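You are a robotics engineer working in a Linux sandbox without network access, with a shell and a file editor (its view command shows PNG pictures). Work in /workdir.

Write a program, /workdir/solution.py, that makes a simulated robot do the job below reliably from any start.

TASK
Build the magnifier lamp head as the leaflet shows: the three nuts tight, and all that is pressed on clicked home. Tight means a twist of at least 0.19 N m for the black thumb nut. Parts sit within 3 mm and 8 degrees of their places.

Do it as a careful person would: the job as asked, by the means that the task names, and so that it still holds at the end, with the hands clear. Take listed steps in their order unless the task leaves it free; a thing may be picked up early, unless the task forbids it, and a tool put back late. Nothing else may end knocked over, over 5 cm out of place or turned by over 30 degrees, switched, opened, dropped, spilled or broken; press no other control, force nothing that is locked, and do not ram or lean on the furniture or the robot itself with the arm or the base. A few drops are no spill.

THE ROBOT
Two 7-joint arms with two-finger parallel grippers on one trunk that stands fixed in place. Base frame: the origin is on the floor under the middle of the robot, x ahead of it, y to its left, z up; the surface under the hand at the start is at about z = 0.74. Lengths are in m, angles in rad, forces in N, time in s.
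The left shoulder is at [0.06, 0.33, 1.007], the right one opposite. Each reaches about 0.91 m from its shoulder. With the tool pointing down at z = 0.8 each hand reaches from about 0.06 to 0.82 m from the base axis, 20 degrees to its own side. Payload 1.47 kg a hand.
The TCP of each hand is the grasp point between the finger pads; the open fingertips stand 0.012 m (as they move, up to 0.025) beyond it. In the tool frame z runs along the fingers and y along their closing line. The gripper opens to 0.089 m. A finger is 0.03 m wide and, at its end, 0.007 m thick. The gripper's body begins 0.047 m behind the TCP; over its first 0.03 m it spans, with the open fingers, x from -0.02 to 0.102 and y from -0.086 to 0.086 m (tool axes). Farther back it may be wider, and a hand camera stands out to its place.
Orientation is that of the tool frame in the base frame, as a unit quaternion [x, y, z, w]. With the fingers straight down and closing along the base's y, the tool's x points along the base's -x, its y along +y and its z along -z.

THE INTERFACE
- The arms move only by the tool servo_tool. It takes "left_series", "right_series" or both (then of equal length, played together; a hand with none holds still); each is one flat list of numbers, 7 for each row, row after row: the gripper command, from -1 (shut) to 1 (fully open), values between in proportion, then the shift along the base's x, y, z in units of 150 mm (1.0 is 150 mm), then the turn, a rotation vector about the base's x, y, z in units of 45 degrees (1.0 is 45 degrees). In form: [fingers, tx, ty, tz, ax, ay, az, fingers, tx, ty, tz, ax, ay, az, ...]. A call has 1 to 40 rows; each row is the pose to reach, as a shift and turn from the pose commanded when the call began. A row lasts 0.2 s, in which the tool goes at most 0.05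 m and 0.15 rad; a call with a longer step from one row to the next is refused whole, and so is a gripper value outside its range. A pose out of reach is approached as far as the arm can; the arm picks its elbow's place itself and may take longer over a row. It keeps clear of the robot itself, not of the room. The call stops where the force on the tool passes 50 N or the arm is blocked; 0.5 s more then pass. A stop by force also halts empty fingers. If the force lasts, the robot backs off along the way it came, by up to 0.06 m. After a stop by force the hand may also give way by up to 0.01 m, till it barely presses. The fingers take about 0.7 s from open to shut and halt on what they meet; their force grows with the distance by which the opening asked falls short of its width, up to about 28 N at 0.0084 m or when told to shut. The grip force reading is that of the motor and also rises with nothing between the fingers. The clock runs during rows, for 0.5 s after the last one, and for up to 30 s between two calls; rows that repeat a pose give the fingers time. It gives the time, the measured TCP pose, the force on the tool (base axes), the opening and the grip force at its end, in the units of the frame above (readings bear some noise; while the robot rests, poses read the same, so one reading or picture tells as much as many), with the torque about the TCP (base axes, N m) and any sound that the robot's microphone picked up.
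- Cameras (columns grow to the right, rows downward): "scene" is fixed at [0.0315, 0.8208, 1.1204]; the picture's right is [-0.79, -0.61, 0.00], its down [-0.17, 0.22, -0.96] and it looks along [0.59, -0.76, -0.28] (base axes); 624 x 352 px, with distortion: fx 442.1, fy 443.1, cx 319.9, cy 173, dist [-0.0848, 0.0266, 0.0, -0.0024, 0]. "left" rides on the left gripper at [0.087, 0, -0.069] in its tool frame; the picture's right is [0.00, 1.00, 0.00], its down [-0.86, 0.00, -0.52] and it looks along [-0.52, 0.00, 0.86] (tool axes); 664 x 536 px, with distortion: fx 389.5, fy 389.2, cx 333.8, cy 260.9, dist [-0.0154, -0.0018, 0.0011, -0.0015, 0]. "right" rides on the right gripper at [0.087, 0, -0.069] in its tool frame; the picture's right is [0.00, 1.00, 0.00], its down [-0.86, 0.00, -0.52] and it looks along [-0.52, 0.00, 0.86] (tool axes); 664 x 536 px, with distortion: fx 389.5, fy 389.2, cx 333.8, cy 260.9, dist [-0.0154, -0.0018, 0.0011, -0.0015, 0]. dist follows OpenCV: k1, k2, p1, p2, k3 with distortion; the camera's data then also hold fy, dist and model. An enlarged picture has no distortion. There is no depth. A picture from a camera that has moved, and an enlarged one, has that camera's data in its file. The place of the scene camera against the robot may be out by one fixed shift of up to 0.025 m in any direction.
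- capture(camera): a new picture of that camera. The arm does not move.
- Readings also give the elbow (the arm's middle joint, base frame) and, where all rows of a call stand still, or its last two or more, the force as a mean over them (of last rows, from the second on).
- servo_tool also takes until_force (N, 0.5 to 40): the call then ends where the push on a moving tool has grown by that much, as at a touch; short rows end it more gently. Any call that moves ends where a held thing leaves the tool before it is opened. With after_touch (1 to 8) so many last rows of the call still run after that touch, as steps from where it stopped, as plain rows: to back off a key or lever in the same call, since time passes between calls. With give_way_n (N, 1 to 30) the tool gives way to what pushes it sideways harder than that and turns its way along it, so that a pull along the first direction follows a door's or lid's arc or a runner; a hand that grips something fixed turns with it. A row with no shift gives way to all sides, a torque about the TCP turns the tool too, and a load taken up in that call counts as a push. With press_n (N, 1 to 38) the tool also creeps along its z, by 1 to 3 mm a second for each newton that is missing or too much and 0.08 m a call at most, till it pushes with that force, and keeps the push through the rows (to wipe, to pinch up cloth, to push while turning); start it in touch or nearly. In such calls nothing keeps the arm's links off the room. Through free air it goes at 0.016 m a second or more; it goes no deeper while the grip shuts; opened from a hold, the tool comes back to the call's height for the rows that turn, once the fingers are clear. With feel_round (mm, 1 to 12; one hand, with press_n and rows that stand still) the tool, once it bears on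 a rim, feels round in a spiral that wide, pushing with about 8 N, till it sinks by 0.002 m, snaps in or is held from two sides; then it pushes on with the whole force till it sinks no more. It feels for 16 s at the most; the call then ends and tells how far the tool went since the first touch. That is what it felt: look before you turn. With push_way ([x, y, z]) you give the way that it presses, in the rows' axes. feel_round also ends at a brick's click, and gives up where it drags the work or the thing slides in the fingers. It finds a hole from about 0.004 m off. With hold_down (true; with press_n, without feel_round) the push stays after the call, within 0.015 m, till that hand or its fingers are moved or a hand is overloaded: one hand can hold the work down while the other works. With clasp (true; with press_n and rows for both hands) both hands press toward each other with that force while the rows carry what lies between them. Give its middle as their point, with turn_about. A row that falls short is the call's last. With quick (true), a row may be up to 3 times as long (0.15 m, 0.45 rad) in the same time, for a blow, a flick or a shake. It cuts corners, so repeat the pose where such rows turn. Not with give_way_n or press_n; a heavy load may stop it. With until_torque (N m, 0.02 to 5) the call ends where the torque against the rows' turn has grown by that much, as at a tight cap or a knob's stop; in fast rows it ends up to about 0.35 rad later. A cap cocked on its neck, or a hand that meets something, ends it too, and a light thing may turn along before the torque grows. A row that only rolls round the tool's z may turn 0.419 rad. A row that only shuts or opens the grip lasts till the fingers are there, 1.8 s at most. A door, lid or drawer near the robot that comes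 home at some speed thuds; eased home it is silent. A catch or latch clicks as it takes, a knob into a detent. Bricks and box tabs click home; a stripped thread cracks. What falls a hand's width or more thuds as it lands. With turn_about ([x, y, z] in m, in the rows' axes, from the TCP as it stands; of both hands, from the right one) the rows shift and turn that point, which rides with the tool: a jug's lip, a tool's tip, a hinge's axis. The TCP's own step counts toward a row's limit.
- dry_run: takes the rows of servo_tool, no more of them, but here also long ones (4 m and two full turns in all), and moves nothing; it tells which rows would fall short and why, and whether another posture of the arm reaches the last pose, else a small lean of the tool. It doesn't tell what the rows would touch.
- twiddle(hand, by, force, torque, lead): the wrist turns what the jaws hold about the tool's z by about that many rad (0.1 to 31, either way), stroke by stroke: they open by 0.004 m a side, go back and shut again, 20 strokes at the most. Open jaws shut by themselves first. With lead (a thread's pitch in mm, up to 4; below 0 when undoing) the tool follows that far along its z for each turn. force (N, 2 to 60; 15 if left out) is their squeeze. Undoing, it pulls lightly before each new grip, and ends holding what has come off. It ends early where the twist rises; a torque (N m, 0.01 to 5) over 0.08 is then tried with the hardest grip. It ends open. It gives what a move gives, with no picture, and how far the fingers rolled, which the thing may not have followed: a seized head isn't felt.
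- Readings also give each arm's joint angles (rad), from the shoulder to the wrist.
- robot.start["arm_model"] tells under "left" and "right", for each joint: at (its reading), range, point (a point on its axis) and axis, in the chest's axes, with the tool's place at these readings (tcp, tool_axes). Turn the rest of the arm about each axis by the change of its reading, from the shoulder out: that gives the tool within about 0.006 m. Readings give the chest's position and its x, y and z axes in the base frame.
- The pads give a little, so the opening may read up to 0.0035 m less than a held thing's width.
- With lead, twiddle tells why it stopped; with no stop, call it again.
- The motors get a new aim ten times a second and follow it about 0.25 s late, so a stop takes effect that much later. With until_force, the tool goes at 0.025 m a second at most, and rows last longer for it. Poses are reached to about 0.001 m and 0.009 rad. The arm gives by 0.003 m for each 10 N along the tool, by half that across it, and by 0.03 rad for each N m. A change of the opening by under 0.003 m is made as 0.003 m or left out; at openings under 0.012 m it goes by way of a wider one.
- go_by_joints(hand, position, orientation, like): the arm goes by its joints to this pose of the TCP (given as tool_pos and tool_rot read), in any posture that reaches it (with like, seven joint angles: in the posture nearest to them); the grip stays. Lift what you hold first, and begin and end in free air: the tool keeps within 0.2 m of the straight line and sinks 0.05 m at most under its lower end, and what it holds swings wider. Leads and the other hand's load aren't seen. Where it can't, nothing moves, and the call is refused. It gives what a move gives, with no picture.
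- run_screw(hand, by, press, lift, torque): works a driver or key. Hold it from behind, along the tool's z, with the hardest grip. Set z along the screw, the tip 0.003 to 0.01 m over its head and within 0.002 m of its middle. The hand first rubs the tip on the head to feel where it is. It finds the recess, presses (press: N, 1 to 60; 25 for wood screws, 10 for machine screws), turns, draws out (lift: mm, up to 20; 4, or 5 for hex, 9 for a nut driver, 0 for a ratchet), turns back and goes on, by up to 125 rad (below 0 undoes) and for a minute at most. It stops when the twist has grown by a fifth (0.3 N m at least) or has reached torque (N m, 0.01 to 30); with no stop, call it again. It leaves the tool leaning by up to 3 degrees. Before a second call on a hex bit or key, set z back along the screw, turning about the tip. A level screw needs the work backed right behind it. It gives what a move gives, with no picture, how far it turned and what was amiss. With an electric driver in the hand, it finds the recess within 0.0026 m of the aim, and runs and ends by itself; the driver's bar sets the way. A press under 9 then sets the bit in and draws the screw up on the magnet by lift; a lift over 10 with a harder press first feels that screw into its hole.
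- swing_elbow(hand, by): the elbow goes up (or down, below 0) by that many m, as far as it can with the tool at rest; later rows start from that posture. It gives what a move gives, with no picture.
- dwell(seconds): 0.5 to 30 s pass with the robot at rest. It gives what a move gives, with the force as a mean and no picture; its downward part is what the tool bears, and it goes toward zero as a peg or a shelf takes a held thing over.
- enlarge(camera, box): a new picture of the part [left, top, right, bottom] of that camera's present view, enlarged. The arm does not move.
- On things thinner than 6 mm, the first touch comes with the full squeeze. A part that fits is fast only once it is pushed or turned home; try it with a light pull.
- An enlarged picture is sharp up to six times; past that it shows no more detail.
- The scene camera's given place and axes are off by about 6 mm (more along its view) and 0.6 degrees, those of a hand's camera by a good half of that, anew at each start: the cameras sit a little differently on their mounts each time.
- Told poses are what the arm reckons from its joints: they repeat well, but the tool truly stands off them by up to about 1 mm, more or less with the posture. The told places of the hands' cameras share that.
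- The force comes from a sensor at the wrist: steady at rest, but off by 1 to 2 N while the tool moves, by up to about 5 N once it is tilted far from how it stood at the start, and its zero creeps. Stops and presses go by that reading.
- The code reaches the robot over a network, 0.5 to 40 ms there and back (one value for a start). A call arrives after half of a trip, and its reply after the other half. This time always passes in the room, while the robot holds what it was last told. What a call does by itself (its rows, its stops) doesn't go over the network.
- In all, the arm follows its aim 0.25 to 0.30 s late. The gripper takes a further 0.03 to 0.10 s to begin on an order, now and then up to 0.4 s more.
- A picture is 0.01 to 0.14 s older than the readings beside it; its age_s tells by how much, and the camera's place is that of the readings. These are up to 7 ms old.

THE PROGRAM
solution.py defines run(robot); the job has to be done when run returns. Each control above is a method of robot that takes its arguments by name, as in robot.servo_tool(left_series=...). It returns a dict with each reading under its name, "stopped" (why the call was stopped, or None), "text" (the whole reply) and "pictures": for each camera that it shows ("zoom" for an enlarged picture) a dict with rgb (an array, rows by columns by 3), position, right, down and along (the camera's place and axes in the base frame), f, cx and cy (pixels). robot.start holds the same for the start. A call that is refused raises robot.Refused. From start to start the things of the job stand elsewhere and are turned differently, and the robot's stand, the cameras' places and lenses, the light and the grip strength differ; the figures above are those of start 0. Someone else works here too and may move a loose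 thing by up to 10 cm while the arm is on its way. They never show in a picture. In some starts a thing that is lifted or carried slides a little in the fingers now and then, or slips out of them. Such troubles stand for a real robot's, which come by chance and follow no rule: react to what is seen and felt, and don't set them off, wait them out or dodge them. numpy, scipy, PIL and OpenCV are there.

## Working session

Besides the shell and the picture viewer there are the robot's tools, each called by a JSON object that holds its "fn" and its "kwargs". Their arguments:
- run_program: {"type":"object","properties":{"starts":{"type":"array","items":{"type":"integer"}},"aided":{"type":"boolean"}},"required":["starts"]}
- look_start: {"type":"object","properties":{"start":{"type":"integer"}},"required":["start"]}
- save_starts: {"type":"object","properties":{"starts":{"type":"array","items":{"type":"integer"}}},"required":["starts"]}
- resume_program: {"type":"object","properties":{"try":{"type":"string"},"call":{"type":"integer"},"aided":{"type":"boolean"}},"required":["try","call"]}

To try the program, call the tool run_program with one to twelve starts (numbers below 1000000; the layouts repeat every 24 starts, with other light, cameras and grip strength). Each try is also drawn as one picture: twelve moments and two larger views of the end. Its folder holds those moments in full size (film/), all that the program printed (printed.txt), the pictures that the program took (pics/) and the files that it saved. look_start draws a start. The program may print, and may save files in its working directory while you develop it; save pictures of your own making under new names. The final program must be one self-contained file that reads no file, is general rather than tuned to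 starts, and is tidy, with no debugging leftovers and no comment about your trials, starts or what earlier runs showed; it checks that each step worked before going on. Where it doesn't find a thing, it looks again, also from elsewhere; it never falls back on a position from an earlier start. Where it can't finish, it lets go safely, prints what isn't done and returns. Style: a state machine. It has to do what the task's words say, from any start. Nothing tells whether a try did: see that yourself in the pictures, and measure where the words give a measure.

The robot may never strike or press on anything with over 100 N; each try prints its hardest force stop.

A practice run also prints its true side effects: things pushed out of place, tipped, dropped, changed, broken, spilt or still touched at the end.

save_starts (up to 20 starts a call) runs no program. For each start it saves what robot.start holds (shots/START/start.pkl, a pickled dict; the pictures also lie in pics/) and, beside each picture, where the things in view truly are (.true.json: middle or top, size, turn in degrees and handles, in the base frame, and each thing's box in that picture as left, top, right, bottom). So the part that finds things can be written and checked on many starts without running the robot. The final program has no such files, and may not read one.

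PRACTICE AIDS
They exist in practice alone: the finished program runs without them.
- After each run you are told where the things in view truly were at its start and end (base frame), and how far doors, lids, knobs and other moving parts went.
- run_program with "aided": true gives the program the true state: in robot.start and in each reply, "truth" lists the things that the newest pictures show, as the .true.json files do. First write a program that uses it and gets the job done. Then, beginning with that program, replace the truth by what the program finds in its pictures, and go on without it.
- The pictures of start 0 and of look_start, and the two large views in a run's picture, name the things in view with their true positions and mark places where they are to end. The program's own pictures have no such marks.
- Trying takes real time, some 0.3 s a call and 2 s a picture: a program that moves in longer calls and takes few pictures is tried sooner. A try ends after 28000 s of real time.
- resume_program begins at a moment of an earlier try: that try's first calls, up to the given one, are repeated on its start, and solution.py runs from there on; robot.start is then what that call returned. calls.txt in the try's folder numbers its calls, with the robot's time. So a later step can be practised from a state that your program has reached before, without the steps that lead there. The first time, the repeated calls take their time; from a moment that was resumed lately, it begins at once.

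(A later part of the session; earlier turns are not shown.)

```bash
cd /workdir; cat src/c_vision.py
```

```text
# ---------------------------------------------------------------------------------------------
# Pictures, and fitting shapes to them
# ---------------------------------------------------------------------------------------------

def tip_length(gap):
    """How far the fingertips stand beyond the TCP at this opening."""
    return np.sqrt(0.055 ** 2 - (gap / 2 - 0.00895) ** 2) - 0.03004


def fingers(gap):
    half, tip = gap / 2 / MM, tip_length(gap) / MM
    return Shape([block for side in (1, -1) for block in (
        Block((-16, side * half, tip - 39), (16, side * (half + 7), tip)),
        Block((-8, side * (half + 7), tip - 39), (8, side * (half + 13), tip - 8)),
        Block((-18, side * max(half - 16, 0), -47), (18, side * (half + 32), tip - 39)))])


def camera_pose(picture):
    axes = np.transpose([picture["right"], picture["down"], picture["along"]])
    return Pose(picture["position"], Rotation.from_matrix(axes).as_matrix())


@dataclass
class Camera:
    """A hand's camera: its told mount, the correction to that, and its white balance."""
    mount: Pose
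    correction: Pose = field(default_factory=Pose)
    balance: object = 1.0


class View:
    """One picture of a hand's camera, with the camera's corrected pose."""

    def __init__(self, picture, camera, gap):
        self.rgb, self.gap, self.balance = picture["rgb"], gap, camera.balance
        self.f, self.c = picture["f"], np.array([picture["cx"], picture["cy"]])
        self.told = camera_pose(picture)
        self.camera = self.told @ camera.correction
        self.tool = self.told @ camera.mount.inverse()

    def tone(self):
        return cv2.GaussianBlur(np.sqrt(self.rgb.astype(np.float32) + 4), (0, 0), 0.7)

    def hsv(self):
        smooth = cv2.GaussianBlur((self.rgb * self.balance / 255).astype(np.float32), (0, 0), 1)
        return cv2.cvtColor(smooth, cv2.COLOR_RGB2HSV)

    def painted(self, paint):
        """1 for the pixels of this colour."""
        hue, saturation, value = cv2.split(self.hsv)
        brightness = value / np.percentile(value[::4, ::4], 60)
        return ((abs(wrap(hue - paint.hue, 360)) < paint.spread)
                & (paint.saturation[0] <= saturation) & (saturation <= paint.saturation[1])
                & (paint.brightness[0] <= brightness) & (brightness <= paint.brightness[1])
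                ).astype(np.float32)

    def project(self, points):
        local = (points - self.camera.p) @ self.camera.R
        return local[..., :2] / np.maximum(local[..., 2:], 1e-3) * self.f + self.c

    def depth(self, points):
        return (points - self.camera.p) @ self.camera.R[:, 2]

    def rays(self, pixels):
        flat = (np.asarray(pixels, float) - self.c) / self.f
        return np.concatenate([flat, np.ones_like(flat[..., :1])], axis=-1) @ self.camera.R.T

    def planes(self, pixels, normals):
        """The normals of the planes through the camera and lines in the picture."""
        offset = -(normals * (pixels - self.c)).sum(axis=-1, keepdims=True) / self.f
        planes = np.concatenate([normals, offset], axis=-1) @ self.camera.R.T
        return planes / np.linalg.norm(planes, axis=-1, keepdims=True)

    def shows(self, points, cover=()):
        """Which points are in the frame and hidden by neither the fingers nor the cover."""
        pixels = self.project(points)
        shown = np.all((pixels > 4) & (pixels < np.array(self.rgb.shape[1::-1]) - 5), axis=1)
        for shape, pose in [(fingers(self.gap), self.tool), *cover]:
            inward = pose.inverse()
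            shown &= ~shape.hides(inward @ points, inward @ self.camera.p)
        return shown

    def unobstructed(self):
        """1 for the pixels that look past the fingers."""
        height, width = self.rgb.shape[:2]
        pixels = np.stack(np.meshgrid(np.arange(2, width, 4), np.arange(2, height, 4)), axis=-1)
        shown = self.shows(self.camera.p + 0.3 * self.rays(pixels.reshape(-1, 2)))
        mask = cv2.erode(shown.reshape(pixels.shape[:2]).astype(np.float32), np.ones((5, 5)))
        return cv2.resize(mask, (width, height), interpolation=cv2.INTER_NEAREST)

    def sample(self, image, pixels):
        pixels = pixels.astype(np.float32)
        return cv2.remap(image, pixels[..., 0], pixels[..., 1], cv2.INTER_LINEAR)


def outline(view, points, count=48):
    """Rows of a point and its tangent, spread evenly round the outline of a convex hull."""
    pixels = view.project(points)
    order = cv2.convexHull(pixels.astype(np.float32), returnPoints=False)[:, 0]
    order = np.append(order, order[0])
    run = np.concatenate([[0], np.cumsum(np.linalg.norm(np.diff(pixels[order], axis=0), axis=1))])
    stations = (np.arange(count) + 0.5) / count * run[-1]
    side = np.searchsorted(run, stations) - 1
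    a, b = points[order[side]], points[order[side + 1]]
    share = (stations - run[side]) / (run[side + 1] - run[side])
    return np.hstack([a + share[:, None] * (b - a),
                      (b - a) / np.linalg.norm(b - a, axis=1, keepdims=True)])


def trace(view, shape, pose, window, cover=()):
    """Seeks the picture's edges within a window of the shape's visible ones.

    Gives the shape's points, the planes through the camera in which their edges were seen,
    and for each whether an edge was seen at all.
    """
    edges = np.hstack([pose @ shape.edges[:, :3], shape.edges[:, 3:] @ pose.R.T])
    eye = pose.inverse() @ view.camera.p
    grazed = np.abs(eye[2] - shape.edges[:, 2]) < np.sin(10 * DEG) * np.linalg.norm(eye)
    edges = edges[~grazed & ~shape.hides(shape.edges[:, :3], eye)]
    if shape.hull is not None:
        edges = np.vstack([edges, outline(view, pose @ shape.hull)])
    edges = edges[view.shows(edges[:, :3], cover)]
    if not len(edges):
        return np.zeros((0, 3)), np.zeros((0, 3)), np.zeros(0, bool)
    points = edges[:, :3]
    pixels = view.project(points)
    along = view.project(points + 1e-4 * edges[:, 3:]) - pixels
    along /= np.linalg.norm(along, axis=1, keepdims=True) + 1e-12
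    normals = along[:, ::-1] * (1, -1)
    spacing = np.maximum(window * view.f / view.depth(points), 1.5) / 10
    offsets = spacing[:, None] * np.arange(-11, 12)
    middle = pixels[:, None] + offsets[..., None] * normals[:, None]
    reach = np.maximum(spacing, 0.8)[:, None, None] * normals[:, None]
    change = sum(view.sample(view.tone, middle + reach + aside * along[:, None])
                 - view.sample(view.tone, middle - reach + aside * along[:, None])
                 for aside in (-1.5, 0, 1.5))
    strength = np.linalg.norm(change, axis=2) / 3
    before, at, after = strength[:, :-2], strength[:, 1:-1], strength[:, 2:]
    merit = np.sqrt(at) * ((at >= before) & (at >= after) & (at > 0.3))
    best = (merit * np.exp(-0.5 * (np.arange(-10, 11) / 7) ** 2)).argmax(axis=1)
    pick = np.arange(len(points)), best
    fraction = 0.5 * (before - after)[pick] / np.minimum((before - 2 * at + after)[pick], -1e-6)
    found = pixels + (spacing * (best - 10 + np.clip(fraction, -1, 1)))[:, None] * normals
    return points, view.planes(found, normals), merit[pick] > 0


@dataclass
class Fit:
    pose: Pose
    matched: int
    visible: int

    @property
    def share(self):
        return self.matched / max(self.visible, 1)

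    @property
    def merit(self):
        return self.matched - 0.5 * self.visible


def best_of(fits):
    return max(fits, key=lambda result: result.merit, default=None)


def fit(views, shape, pose, freedom, windows, cover=(), axes=np.eye(3)):
    """Moves the shape until its edges lie on those of the pictures.

    freedom says how far it may be from the given pose, in mm along and in degrees about the
    given axes; windows are the widths in mm within which edges are sought, round after round.
    """
    freedom = np.multiply(freedom, [MM] * 3 + [DEG] * 3)
    both = np.kron(np.eye(2), axes)
    stiffness = both @ np.diag(1 / np.square(freedom)) @ both.T
    moved = np.zeros(6)
    for window in np.multiply(windows, MM):
        traces = [trace(view, shape, pose, window, cover) for view in views]
        points, planes, seen = (np.concatenate(column) for column in zip(*traces))
        eyes = np.repeat([view.camera.p for view in views], [len(t[0]) for t in traces], axis=0)
        misses = (planes * (points - eyes)).sum(axis=1)
        slopes = np.hstack([planes, np.cross(points - pose.p, planes)])
        step = np.zeros(6)
        for _ in range(4):
            scale = 0.3 * window
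            weights = seen / (1 + ((misses + slopes @ step) / scale) ** 2) ** 2 / (3 * scale) ** 2
            step = -np.linalg.solve(slopes.T * weights @ slopes + stiffness,
                                    slopes.T * weights @ misses + stiffness @ moved)
        pose, moved = pose.nudged(step), moved + step
    return Fit(pose, int((seen & (np.abs(misses + slopes @ step) < 0.5 * window)).sum()), len(seen))


def calibrate(views, pose, cover):
    """How a camera truly sits on its mount, from views all round the housing at this pose.

    Gives the correction to the camera's told pose and the housing's pose, or None.
    """
    sights = []
    for view in views:
        result = find_housing([view], pose, cover, loose=True)
        if result:
            moved = [(shape, result.pose @ pose.inverse() @ at) for shape, at in cover]
            points, planes, seen = trace(view, HOUSING, result.pose, 0.8 * MM, moved)
            sights.append((view.told, result.pose.inverse() @ points[seen],
                           planes[seen] @ view.camera.R))
    if len(sights) < len(views) - 1:
        return None

    def unpack(x):
        return Pose(x[:3], turn(x[3:6])), pose.nudged(np.array([x[6], x[7], 0, 0, 0, x[8]]))

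    def misses(x):
        correction, housing = unpack(x)
        sways = x[9:].reshape(-1, 3)
        rows = [(planes * ((told.shifted(sway) @ correction).inverse() @ housing @ points))
                .sum(axis=1) / (0.3 * MM) for (told, points, planes), sway in zip(sights, sways)]
        return np.concatenate([*rows, x[:3] / (5 * MM), x[3:6] / (0.5 * DEG), x[9:] / (0.4 * MM)])

    solution = least_squares(misses, np.zeros(9 + 3 * len(sights)), x_scale=1e-3)
    return unpack(least_squares(misses, solution.x, x_scale=1e-3, loss="soft_l1").x)


class Chart:
    """A level grid over a stretch of the bench, onto which pictures are laid."""

    CELL = 1.5 * MM

    def __init__(self, low, high):
        self.low = np.array(low[:2], float)
        self.x, self.y = np.meshgrid(*(np.arange(a, b, self.CELL) for a, b in zip(low, high)))

    def points(self, z):
        return np.stack([self.x, self.y, np.full_like(self.x, z)], axis=-1)

    def blend(self, views, z, images):
        """The mean over the views of an image of each, as it falls on the plane at z."""
        total, count = 0.0, 0.0
        for view, image in zip(views, images):
            pixels = view.project(self.points(z))
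            shown = view.sample(view.unobstructed, pixels)
            total, count = total + view.sample(image, pixels) * shown, count + shown
        return total / np.maximum(count, 1)

    def grain(self, views, z):
        """Edges at the height z, as complex numbers whose angle is twice that of the edge."""
        total, count = 0.0, 0.0
        for view in views:
            pixels = view.project(self.points(z))
            shown = cv2.erode(view.sample(view.unobstructed, pixels), np.ones((3, 3)))
            tone = view.sample(view.tone, pixels)
            slope = cv2.Sobel(tone, cv2.CV_32F, 1, 0) + 1j * cv2.Sobel(tone, cv2.CV_32F, 0, 1)
            tensor = (slope ** 2).sum(axis=2)
            total, count = total - shown * tensor / (np.abs(tensor) + 8), count + shown
        return total / np.maximum(count, 1)

    def peaks(self, score, least, spacing, most=6):
        score = score.copy()
        for _ in range(most):
            index = np.unravel_index(score.argmax(), score.shape)
            if score[index] < least:
                return
            yield np.array([self.x[index], self.y[index]]), index
            score[np.hypot(self.x - self.x[index], self.y - self.y[index]) < spacing] = -np.inf

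    def search(self, views, shape, z, yaws=(0.0,)):
        """Poses standing at z where the pictures show the shape's topmost edges, best first."""
        top = shape.edges[:, 2].max()
        edges = shape.edges[shape.edges[:, 2] > top - 0.5 * MM]
        grain = self.grain(views, z + top)
        half = int(np.linalg.norm(edges[:, :2], axis=1).max() / self.CELL) + 4
        scores = []
        for yaw in yaws:
            cells = np.round((level(yaw=yaw) @ edges[:, :3])[:, :2] / self.CELL).astype(int) + half
            stencil = np.zeros((2 * half + 1,) * 2, complex)
            np.add.at(stencil, (cells[:, 1], cells[:, 0]),
                      np.exp(2j * (np.arctan2(edges[:, 4], edges[:, 3]) + yaw)) / len(edges))
            scores.append(sum(cv2.filter2D(part(grain).astype(np.float32), -1, part(stencil),
                                           borderType=cv2.BORDER_CONSTANT)
                              for part in (np.real, np.imag)))
        return [level((*place, z), yaws[np.array(scores)[(slice(None), *index)].argmax()])
                for place, index in self.peaks(np.max(scores, axis=0), 0.15, 0.03)]


def find_housing(views, near, cover=(), loose=False, radius=0.02):
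    """The housing's fit within a radius of this pose; cover is what sits in it there.

    A loose fit allows for a camera that is not calibrated yet.
    """
    freedom = (10, 10, 10, 1, 1, 12) if loose else (10, 10, 1.5, 0.2, 0.2, 12)
    chart = Chart(near.p[:2] - radius - 0.105, near.p[:2] + radius + 0.105)
    heights = MAT_Z + MM * np.array([0, -4, 4, -8, 8] if loose else [0, -2, 2])
    centres = [chart.search(views, HOUSING, z)[:2] for z in heights]
    centres = filter(None, itertools.chain(*itertools.zip_longest(*centres)))
    fits = []
    for swing, centre in itertools.product((0, 5, -5, 10, -10, 16, -16, 22, -22), centres):
        pose = level(centre.p, near.yaw + swing * DEG)
        moved = [(shape, pose @ near.inverse() @ at) for shape, at in cover]
        fits.append(fit(views, HOUSING, pose, freedom, (5, 4, 3, 2, 1.5, 1, 0.8, 0.8), moved))
        if fits[-1].share > 0.66:
            break
    best = best_of(fits)
    return best if best and best.share > 0.55 and best.matched > 100 else None


def blob(view, paint, centre, radius):
    """The border pixels of the patch of this colour that lies in a ball about the centre."""
    middle, reach = view.project(centre), view.f * radius / view.depth(centre)
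    disc = cv2.circle(np.zeros(view.rgb.shape[:2], np.uint8), middle.astype(int), int(reach), 1, -1)
    brush = cv2.getStructuringElement(cv2.MORPH_ELLIPSE, (2 * int(reach / 22) + 1,) * 2)
    mask = cv2.morphologyEx(disc * view.painted(paint).astype(np.uint8), cv2.MORPH_OPEN, brush)
    borders = cv2.findContours(mask, cv2.RETR_EXTERNAL, cv2.CHAIN_APPROX_SIMPLE)[0]
    border = max(borders, key=lambda b: cv2.contourArea(cv2.convexHull(b)), default=None)
    if border is None or cv2.contourArea(cv2.convexHull(border)) < 0.25 * reach ** 2:
        return None
    return border[:, 0].astype(float)


def all_attitudes(spins):
    """Turns that point a part's top in all directions, with each of these spins about it."""
    height = np.linspace(1, -1, 240)
    tops = [np.sqrt(1 - z * z) * heading(2.39996 * i) + z * UP for i, z in enumerate(height)]
    return np.array([turn(turn_onto(UP, top)) for top in tops])[:, None] @ spins


def candidates(views, kind, centre, most=12):
    """Poses, with their tops in different directions, that fill the coloured patch in each view."""
    shape, middle = kind.shape, kind.shape.middle
    hull = shape.hull - middle
    spins = np.arange(12 if kind.symmetry else 1) * 15 * DEG
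    attitudes = all_attitudes(np.array([turn(UP * spin) for spin in spins])).reshape(-1, 3, 3)
    ways = np.array([heading(angle)[:2] for angle in np.arange(20) * np.pi / 10])
    for margin in (9 * MM, 3 * MM):
        planes, levels = [], []
        for view in views:
            border = blob(view, kind.paint, centre, np.linalg.norm(hull, axis=1).max() + margin)
            if border is None:
                return []
            planes.append(view.planes(border[(border @ ways.T).argmax(axis=0)], ways))
            levels.append(planes[-1] @ view.camera.p)
        planes = np.concatenate(planes)
        room = np.concatenate(levels) - ((planes @ attitudes) @ hull.T).max(axis=2)
        weights = np.ones_like(room)
        for scale in np.array([4, 2, 1, 1]) * MM:
            weighted = planes.T * weights[:, None]
            centres = np.linalg.solve(weighted @ planes + 1e-6 * np.eye(3),
                                      weighted @ room[..., None])[..., 0]
            weights = 1 / (1 + ((room - centres @ planes.T) / scale) ** 2)
        order = np.argsort(-weights.sum(axis=1))
        centre = centres[order[0]]
    poses = []
    while len(poses) < most and len(order):
        R = attitudes[order[0]]
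        poses.append(Pose(centres[order[0]] - R @ middle, R))
        order = order[attitudes[order, :, 2] @ R[:, 2] < np.cos(28 * DEG)]
    return poses


def recognise_small(views, kind, centre, cover):
    """The fit of a small part near this point, in whatever attitude it lies."""
    def fitted(pose):
        return fit(views, kind.shape, pose, (5, 5, 5, 17, 17, 17), (2, 1.5, 1, 0.7, 0.7), cover)

    best = best_of(map(fitted, candidates(views, kind, centre)))
    if best is None:
        return None
    middle = kind.shape.middle
    turns = [turn((angle * DEG, 0, 0)) for angle in (0, 180, *[90, -90] * bool(kind.symmetry))]
    return best_of(fitted(best.pose @ Pose(middle - R @ middle, R)) for R in turns)


def paint_share(views, kind, pose):
    """How much of the part's top has the part's colour in the pictures, were it at this pose."""
    points = pose @ kind.shape.solids[0].lid()
    samples = np.concatenate([view.sample(view.painted(kind.paint), view.project(points)[None])[0]
                              [view.shows(points)] for view in views])
    return samples.mean() if len(samples) else 0.0


def recognise_large(views, kind, poses, cover):
    """The best fit of a large part that has its colour, starting from these poses."""
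    spins = np.arange(12) * 10 * DEG if kind.symmetry == 3 else [0.0]
    fits = [best_of(fit(views, kind.shape, pose @ level(yaw=spin), (6, 6, 4, 3, 3, 10),
                        (5, 4, 3, 2, 1.5, 1, 0.8, 0.8), cover) for spin in spins) for pose in poses]
    return best_of(result for result in fits if paint_share(views, kind, result.pose) > 0.5)
```

```bash
cd /workdir; cat src/d_arm.py src/e_bench.py
```

```text
# ---------------------------------------------------------------------------------------------
# The arms
# ---------------------------------------------------------------------------------------------

WIDE_OPEN = 0.0888
TRAVEL_Z = 0.862
WRIST_BEHIND = 0.2468
WRIST_ASIDE = 0.076
WRIST_RADIUS = 0.064
WRIST_REACH = 0.649
TWIST_LIMIT = 175 * DEG


class Trouble(Exception):
    """A move or a look did not come out as it had to."""


class Arm:
    """One arm with its gripper and its camera."""

    def __init__(self, robot, side, readings):
        self.robot, self.side, self.readings = robot, side, readings
        self.sign = 1 if side == "left" else -1
        chest = Pose(readings["chest position"], np.transpose(readings["chest axes"]))
        self.shoulder = chest @ readings["arm_model"][side]["point"][0]
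        picture = readings["pictures"][side]
        self.camera = Camera(self.pose.inverse() @ camera_pose(picture))
        self.frame = View(picture, self.camera, self.gap)
        self.opening = WIDE_OPEN
        self.stopped = None
        self.snapped = False
        self.at_rest = True

    def reading(self, name):
        return np.array(self.readings[f"{self.side}_{name}"], float)

    @property
    def pose(self):
        rotation = Rotation.from_quat(self.reading("tool_rot"))
        return Pose(self.reading("tool_pos"), rotation.as_matrix())

    @property
    def gap(self):
        return float(self.reading("finger_gap"))

    @property
    def force(self):
        return self.reading("contact_force")

    @property
    def twist(self):
        """The last joint's angle, counted anticlockwise from above."""
        return self.sign * float(self.reading("joint angles")[6])

    # What the arm can reach

    def wrist(self, pose):
        return pose.p - WRIST_BEHIND * pose.R[:, 2] - self.shoulder

    def slack(self, pose):
        """How much farther the arm could stretch with the tool at this pose."""
        along, out = pose.R[:, 2], self.wrist(pose)
        across = np.linalg.norm(out - (out @ along) * along)
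        return WRIST_REACH - np.hypot(across - WRIST_ASIDE, out @ along)

    def neutral_yaw(self, pose):
        """About the yaw at which the last joint stands in the middle of its range."""
        forearm = heading(azimuth(self.wrist(pose))) - 0.3 * UP
        return azimuth(turn(-lean_and_yaw(pose.R)[0]) @ forearm)

    def twist_at(self, pose):
        return wrap(lean_and_yaw(pose.R)[1] - self.neutral_yaw(pose))

    def wrist_joint(self, pose, twist):
        """Where the wrist's middle is, which lies to one side of the tool's axis."""
        return pose @ (-WRIST_ASIDE * heading(twist) - WRIST_BEHIND * UP)

    def comfort(self, pose):
        """At least 0 where the pose is in reach; 1 where it is far from all limits."""
        return min(1.0, (self.slack(pose) - 4 * MM) / 0.04,
                   (np.hypot(*self.wrist(pose)[:2]) - 0.1) / 0.1,
                   (TWIST_LIMIT - 15 * DEG - abs(self.twist_at(pose))) / (40 * DEG))

    def can_reach(self, goals):
        """Asks the robot whether the hand can travel to these poses one after the other."""
        corners = [self.pose, self.overhead(self.pose)]
        for goal in goals:
            corners += [self.overhead(goal), goal, self.overhead(goal)]
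        path = self.path(corners[:-1], stride=0.3, swing=0.8)[:40]
        try:
            reply = self.robot.dry_run(**self.series(path, self.pose))
        except self.robot.Refused:
            return False
        return "fall short" not in reply["text"]

    # Paths

    def overhead(self, pose):
        """The nearest pose in reach at the height for travelling."""
        if pose.p[2] >= TRAVEL_Z:
            return pose
        raised = pose.at_height(TRAVEL_Z + 0.04 * (pose.R[2, 2] > -0.6))
        return raised.shifted(heading(azimuth(self.wrist(pose)))
                              * min(self.slack(raised) - min(self.slack(pose), 8 * MM), 0))

    def path(self, corners, stride=0.045, swing=0.14):
        """Poses from corner to corner, turning the way that keeps the last joint in its range."""
        poses, twist = [], self.twist
        for a, b in zip(corners, corners[1:]):
            (lean_a, yaw_a), (lean_b, yaw_b) = lean_and_yaw(a.R), lean_and_yaw(b.R)
            swivel = wrap(self.neutral_yaw(b) - self.neutral_yaw(a))
            roll = wrap(twist + yaw_b - yaw_a - swivel) - twist + swivel
            twist += roll - swivel
            count = max(np.linalg.norm(b.p - a.p) / stride,
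                        np.hypot(1.2 * np.linalg.norm(lean_b - lean_a), roll) / swing, 1)
            poses += [Pose(a.p + t * (b.p - a.p),
                           turn(lean_a + t * (lean_b - lean_a)) @ attitude(yaw_a + t * roll))
                      for t in np.linspace(0, 1, int(np.ceil(count)) + 1)[1:]]
        return poses

    def rows(self, steps):
        fingers = float(np.clip(2 * self.opening / WIDE_OPEN - 1, -1, 1))
        return {f"{self.side}_series": [float(value) for shift, rotation in steps for value in
                                        (fingers, *(shift / 0.15), *(rotation / (np.pi / 4)))]}

    def still(self, rows):
        return self.rows([(np.zeros(3), np.zeros(3))] * rows)

    def series(self, path, start):
        return self.rows([(pose.p - start.p, turn_vector(pose.R @ start.R.T)) for pose in path])

    # Moves

    def servo(self, series, **options):
        reply = self.robot.servo_tool(**series, **options)
        self.readings.update(reply)
        self.stopped, self.at_rest = reply["stopped"], False
        self.listen(reply)

    def listen(self, reply):
        heard = reply["text"].partition("heard")[2].partition("\n")[0]
        self.snapped = self.snapped or "snap" in heard or "click" in heard

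    def rest(self):
        """Waits until the arm stands still, so that readings and pictures agree."""
        if not self.at_rest:
            reply = self.robot.dwell(seconds=0.5)
            self.readings.update(reply)
            self.listen(reply)
            self.at_rest = True

    def follow(self, path, **options):
        """Runs a path in calls of at most 40 rows and less than half a turn each."""
        start = self.pose
        while path:
            turns = [np.linalg.norm(turn_vector(pose.R @ start.R.T)) for pose in path[:40]]
            count = next((i for i, angle in enumerate(turns) if angle > 2.9), len(turns))
            self.servo(self.series(path[:count], start), **options)
            if self.stopped:
                return
            start, path = path[count - 1], path[count:]

    def move(self, goal, stride=0.045, **options):
        self.follow(self.path([self.pose, goal], stride), **options)

    def shift(self, by, stride=0.045, **options):
        self.move(self.pose.shifted(by), stride, **options)

    def miss(self, goal):
        return (np.linalg.norm(goal.p - self.pose.p),
                np.linalg.norm(turn_vector(goal.R @ self.pose.R.T)))

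    def expect(self, goal):
        distance, angle = self.miss(goal)
        if self.stopped or distance > 0.02 or angle > 0.1:
            raise Trouble(f"the {self.side} hand did not get where it was sent")

    def rise(self):
        """Goes up to the height for travelling, straight up at first."""
        here = self.pose
        if here.p[2] < TRAVEL_Z - 4 * MM:
            clear = here.at_height(min(here.p[2] + 0.025, TRAVEL_Z))
            self.follow(self.path([here, clear], 0.013) + self.path([clear, self.overhead(here)]))
            self.expect(self.overhead(here))

    def travel(self, goal):
        """Up, across at a safe height, and down to the goal."""
        self.rise()
        self.move(self.overhead(goal))
        self.expect(self.overhead(goal))
        if abs(wrap(self.twist - self.twist_at(self.pose))) > 14 * DEG:
            self.readings.update(self.robot.swing_elbow(hand=self.side, by=0.15))
        if goal.p[2] < TRAVEL_Z:
            self.move(goal)
            self.expect(goal)

    def settle(self, goal, within=0.3 * MM):
        """Corrects the tool's place until it is this near to the goal, as seen from above."""
        for attempt in range(7):
            self.rest()
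            off = apart(self.pose.p, goal.p) - within - attempt * 0.04 * MM
            distance, angle = self.miss(goal)
            if off < 0 and distance < within + 0.7 * MM and angle < 0.6 * DEG:
                return
            self.move(goal)
        if distance > 3 * MM or angle > 2 * DEG:
            raise Trouble(f"the {self.side} hand does not settle")

    def approach(self, goal, stride=4 * MM):
        """Goes to a pose close to things, and stops at once if it touches any."""
        for _ in range(3):
            self.move(goal, stride, until_force=5)
            if not self.stopped:
                return
        if self.miss(goal)[0] > 1.5 * MM:
            raise Trouble(f"something is in the way of the {self.side} hand")

    def touch_down(self, depth, force):
        """Sinks by this much at the most, until the tool meets this force."""
        self.shift(-UP * depth, 1.5 * MM, until_force=force)
        self.rest()

    def unload(self):
        """Lifts the tool until it no longer presses."""
        self.shift(UP * (max(self.force[2], 0) * 0.45 * MM + 0.5 * MM))

    def grip(self, opening):
        self.opening = opening
        self.servo(self.still(1))

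    def roll(self, angle, sink=0.0, pace=0.41, **options):
        """Turns the tool about its own axis; above 0 is anticlockwise as seen from above."""
        axis = self.pose.R[:, 2]
        parts = np.linspace(0, 1, int(np.ceil(abs(angle) / pace)) + 1)[1:]
        if len(parts):
            self.servo(self.rows([(axis * sink * t, -axis * angle * t) for t in parts]), **options)

    def park(self):
        home = self.shoulder + (0.25, 0.12 * self.sign, 0.0)
        if np.linalg.norm(self.pose.p - home) > 0.02:
            twist = np.clip(self.twist, -100 * DEG, 100 * DEG)
            self.travel(Pose(home, attitude(azimuth(home - self.shoulder) + twist)))

    # Looks

    def look(self, centre=None, radius=None):
        """A picture of the whole view, or an enlarged one of a ball about this centre."""
        self.rest()
        frame = self.frame
        height, width = frame.rgb.shape[:2]
        box = np.array([0.0, 0.0, width, height])
        if centre is not None:
            point = (self.pose @ self.camera.mount @ self.camera.correction).inverse() @ centre
            half = np.minimum(frame.f * radius / point[2] * np.array([width / height, 1]),
                              box[2:] / 2)
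            middle = np.clip(point[:2] / point[2] * frame.f + frame.c, half, box[2:] - half)
            box = np.concatenate([middle - half, middle + half])
        reply = self.robot.enlarge(camera=self.side, box=[int(round(edge)) for edge in box])
        return View(reply["pictures"]["zoom"], self.camera, self.gap)

    def vantage(self, point, twist, distance):
        """A pose in reach whose tool axis runs through the point, leaning as little as it can."""
        outward = azimuth(point - self.shoulder)
        for lean in np.arange(0, 50, 4) * DEG:
            R = turn(np.cross(heading(outward), UP) * lean) @ attitude(outward + twist)
            pose = Pose(point - distance * R[:, 2], R)
            if self.slack(pose.at_height(max(pose.p[2], TRAVEL_Z))) > 12 * MM:
                break
        return pose

    def look_round(self, point, radius, distance=0.085, twists=(-115, 0, 115)):
        """Enlarged pictures of a point from several sides."""
        twists = np.multiply(twists, DEG)[::1 if self.twist < 0 else -1]
        self.rise()
        self.opening = WIDE_OPEN
        self.travel(self.vantage(point, twists[0], distance))
        views = [self.look(point, radius)]
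        for step in np.diff(twists):
            self.roll(step)
            views.append(self.look(point, radius))
        return views


# ---------------------------------------------------------------------------------------------
# What is known of the bench
# ---------------------------------------------------------------------------------------------

@dataclass(eq=False)
class Thing:
    """A loose part.  Until it has been seen from near by, only its middle may be known."""
    kind: Kind
    pose: Pose
    known: bool = True

    @property
    def middle(self):
        return self.pose @ self.kind.shape.middle

    def obstacle(self):
        if self.known:
            return self.kind.shape, self.pose
        radius = self.kind.shape.radius / MM
        return Shape([Tube(0, radius + 1, -10, 1.6 * radius)]), self.pose.at_height(MAT_Z)


class Bench:
    """The mat, the leaflet behind it, the housing with what sits in it, and the loose parts."""

    def __init__(self, housing):
        self.housing = housing
        self.seated = {}
        self.things = []
        self.mat = self.leaflet = self.table = None

    def cover(self):
        """The shapes and poses of the parts that sit in the housing."""
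        return [(seat.kind.shape, self.housing @ pose) for seat, pose in self.seated.items()]

    def obstacles(self, but=None):
        return [self.leaflet, (HOUSING, self.housing), *self.cover(),
                *(thing.obstacle() for thing in self.things if thing is not but)]

    def above_ground(self, points):
        shape, pose = self.mat
        return np.minimum(points[..., 2] - TABLE_Z, shape.distance(pose.inverse() @ points))

    def room(self, points, but=None, enough=0.01):
        """How far each point is from the nearest obstacle, up to what is enough."""
        room = np.full(len(points), enough)
        for shape, pose in self.obstacles(but):
            near = np.linalg.norm(points - pose @ shape.middle, axis=1) < shape.radius + enough
            if near.any():
                room[near] = np.minimum(room[near], shape.distance(pose.inverse() @ points[near]))
        return room

    def clearance(self, points, but=None):
        """The least distance from the obstacles; below 0 also for points that graze the ground."""
        if self.above_ground(points).min() < 1 * MM:
            return -1 * MM
        return self.room(points, but).min()

    def wrist_clearance(self, middles):
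        table = self.table.distance(self.mat[1].inverse() @ middles)
        return min(table.min(), self.room(middles, enough=0.1).min()) - WRIST_RADIUS

    def free_spots(self, thing):
        """Places on the mat with room for the thing, and how much room there is to spare."""
        (shape, pose), radius = self.mat, thing.kind.shape.radius
        half = shape.solids[0].high[:2] - min(radius + 0.01, 0.07)
        grid = itertools.product(*(np.linspace(-h, h, int(h / 0.01)) for h in half), [4 * MM])
        spots = pose @ np.array(list(grid))
        spare = self.room(spots, thing, radius + 0.045) - radius
        free = (spare > (0.022 if thing.kind.small else 0.004)) & (
            np.linalg.norm(spots - self.housing.p, axis=1) > 0.1)
        return spots[free] - 4 * MM * UP, spare[free]

    def misfit(self, pose, seat):
        """How far a part at this pose is beside its seat, how high it is in mm, and its tilt."""
        inside = self.housing.inverse() @ pose
        return apart(inside.p, seat.pose().p), inside.p[2] / MM, inside.tilt

    def sits_in(self, thing, seat):
        beside, height, tilt = self.misfit(thing.pose, seat)
        return beside < 2.5 * MM and height < seat.entered and tilt < seat.kind.tilt_allowed

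    def find_mat(self, views):
        chart = Chart(self.housing.p[:2] - (0.3, 0.55), self.housing.p[:2] + (0.35, 0.55))
        blue = chart.blend(views, MAT_Z, [view.painted(MAT_BLUE) for view in views]) > 0.5
        blue = cv2.morphologyEx(blue.astype(np.uint8), cv2.MORPH_OPEN, np.ones((7, 7)))
        borders = cv2.findContours(blue, cv2.RETR_EXTERNAL, cv2.CHAIN_APPROX_NONE)[0]
        borders = [border for border in borders if cv2.contourArea(border) * chart.CELL ** 2 > 0.01]
        if not borders:
            raise Trouble("the mat is not in sight")
        cells = np.concatenate(borders)[:, 0]
        axes = level(yaw=wrap(cv2.minAreaRect(cells)[2] * DEG, np.pi / 2))
        points = (chart.points(MAT_Z)[cells[:, 1], cells[:, 0]] @ axes.R)[:, :2]
        low, high = (np.array([np.median(row[abs(row - end(row)) < 7 * MM]) for row in points.T])
                     for end in (np.min, np.max))
        self.lay_out(axes @ Pose((*(low + high) / 2, MAT_Z)), *((high - low) / 2 / MM + 1))

    def lay_out(self, pose, x, y):
        """Notes the mat, and what the arms keep out of: the leaflet and the neighbours' places."""
        self.mat = Shape([Block((-x, -y, -20), (x, y, 0))]), pose
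        self.table = Shape([Block((-x - 60, -y - 50, -100), (x + 300, y + 50, 0)),
                            *(Block((-x - 100, side * (y + 50), -100), (x + 300, side * 1000, 70))
                              for side in (1, -1))])
        self.leaflet = (Shape([Block((0, -240, -150), (300, 240, 0))]),
                        pose @ Pose((x * MM + 0.012, 0, TABLE_Z - MAT_Z), turn((0, -52 * DEG, 0))))

    def chart(self, margin):
        shape, pose = self.mat
        half = shape.solids[0].high[:2] + margin
        return Chart(pose.p[:2] - half, pose.p[:2] + half)

    def find_small(self, views, kind, margin):
        """Patches of the kind's colour, the likeliest first."""
        chart, z = self.chart(margin), MAT_Z + 5 * MM
        score = chart.blend(views, z, [view.painted(kind.paint) for view in views])
        score = cv2.GaussianBlur(score, (0, 0), 5 * MM / chart.CELL)
        within = np.linalg.norm(chart.points(MAT_Z) - self.housing.p, axis=-1) < 0.11
        places = [np.append(place, z) for place, _ in
                  chart.peaks(np.where(within, 0.5 * score, score), 0.22, 0.02, most=10)]
        alike = [(shape, pose) for shape, pose in self.obstacles() if shape in
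                 [other.shape for other in KINDS if other.paint == kind.paint]]
        return [Thing(kind, Pose(place - kind.shape.middle), known=False) for place in places
                if all(shape.distance(pose.inverse() @ np.append(place[:2], pose.p[2] + 5 * MM))
                       > 8 * MM for shape, pose in alike)]

    def find_large(self, views, kind, chart):
        yaws = np.arange(36 if kind.symmetry == 2 else 1) * 5 * DEG
        poses = [pose for pose in chart.search(views, kind.shape, MAT_Z, yaws)
                 if apart(pose.p, self.housing.p) > 0.03]
        result = recognise_large(views, kind, poses, [(HOUSING, self.housing), *self.cover()])
        return [Thing(kind, result.pose)] if result and result.share > 0.4 else []

    def take_stock(self, views, kinds, margin):
        """Lists the loose parts of these kinds, on the mat and up to a margin round it."""
        self.things = []
        for kind in sorted(kinds, key=lambda kind: kind.small):
            self.things += (self.find_small(views, kind, margin) if kind.small else
                            self.find_large(views, kind, self.chart(margin + 0.1)))

    def recognise(self, views, thing):
        """The thing's pose in pictures from near by, or None if it is not there."""
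        kind, cover = thing.kind, [(HOUSING, self.housing), *self.cover()]
        fits = []
        if thing.known:
            fits.append(fit(views, kind.shape, thing.pose, (5, 5, 5, 6, 6, 8),
                            (4, 3, 2, 1.5, 1, 0.8, 0.7), cover))
        if kind.small:
            fits.append(recognise_small(views, kind, thing.middle, cover))
        elif not fits or fits[0].share < 0.75:
            span = kind.shape.radius + 0.03
            chart = Chart(thing.middle[:2] - span, thing.middle[:2] + span)
            yaws = np.arange(36 if kind.symmetry == 2 else 1) * 5 * DEG
            poses = chart.search(views, kind.shape, max(thing.pose.p[2], MAT_Z), yaws)
            fits.append(recognise_large(views, kind, poses[:3], cover))
        best = best_of(filter(None, fits))
        return best.pose if best and best.share > 0.6 and best.matched > 50 else None

    def locate(self, views, held=()):
        """Brings the housing's pose up to date from pictures taken over it."""
        cover = [*self.cover(), *held]
        result = fit(views, HOUSING, self.housing, (5, 5, 1.5, 0.2, 0.2, 5),
                     (3, 2, 1.5, 1, 0.8, 0.8), cover)
        if result.share < 0.62:
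            result = find_housing(views, self.housing, self.cover(), radius=0.12)
            if result is None:
                raise Trouble("the housing is not in sight")
        self.housing = level(result.pose.p, result.pose.yaw)
```

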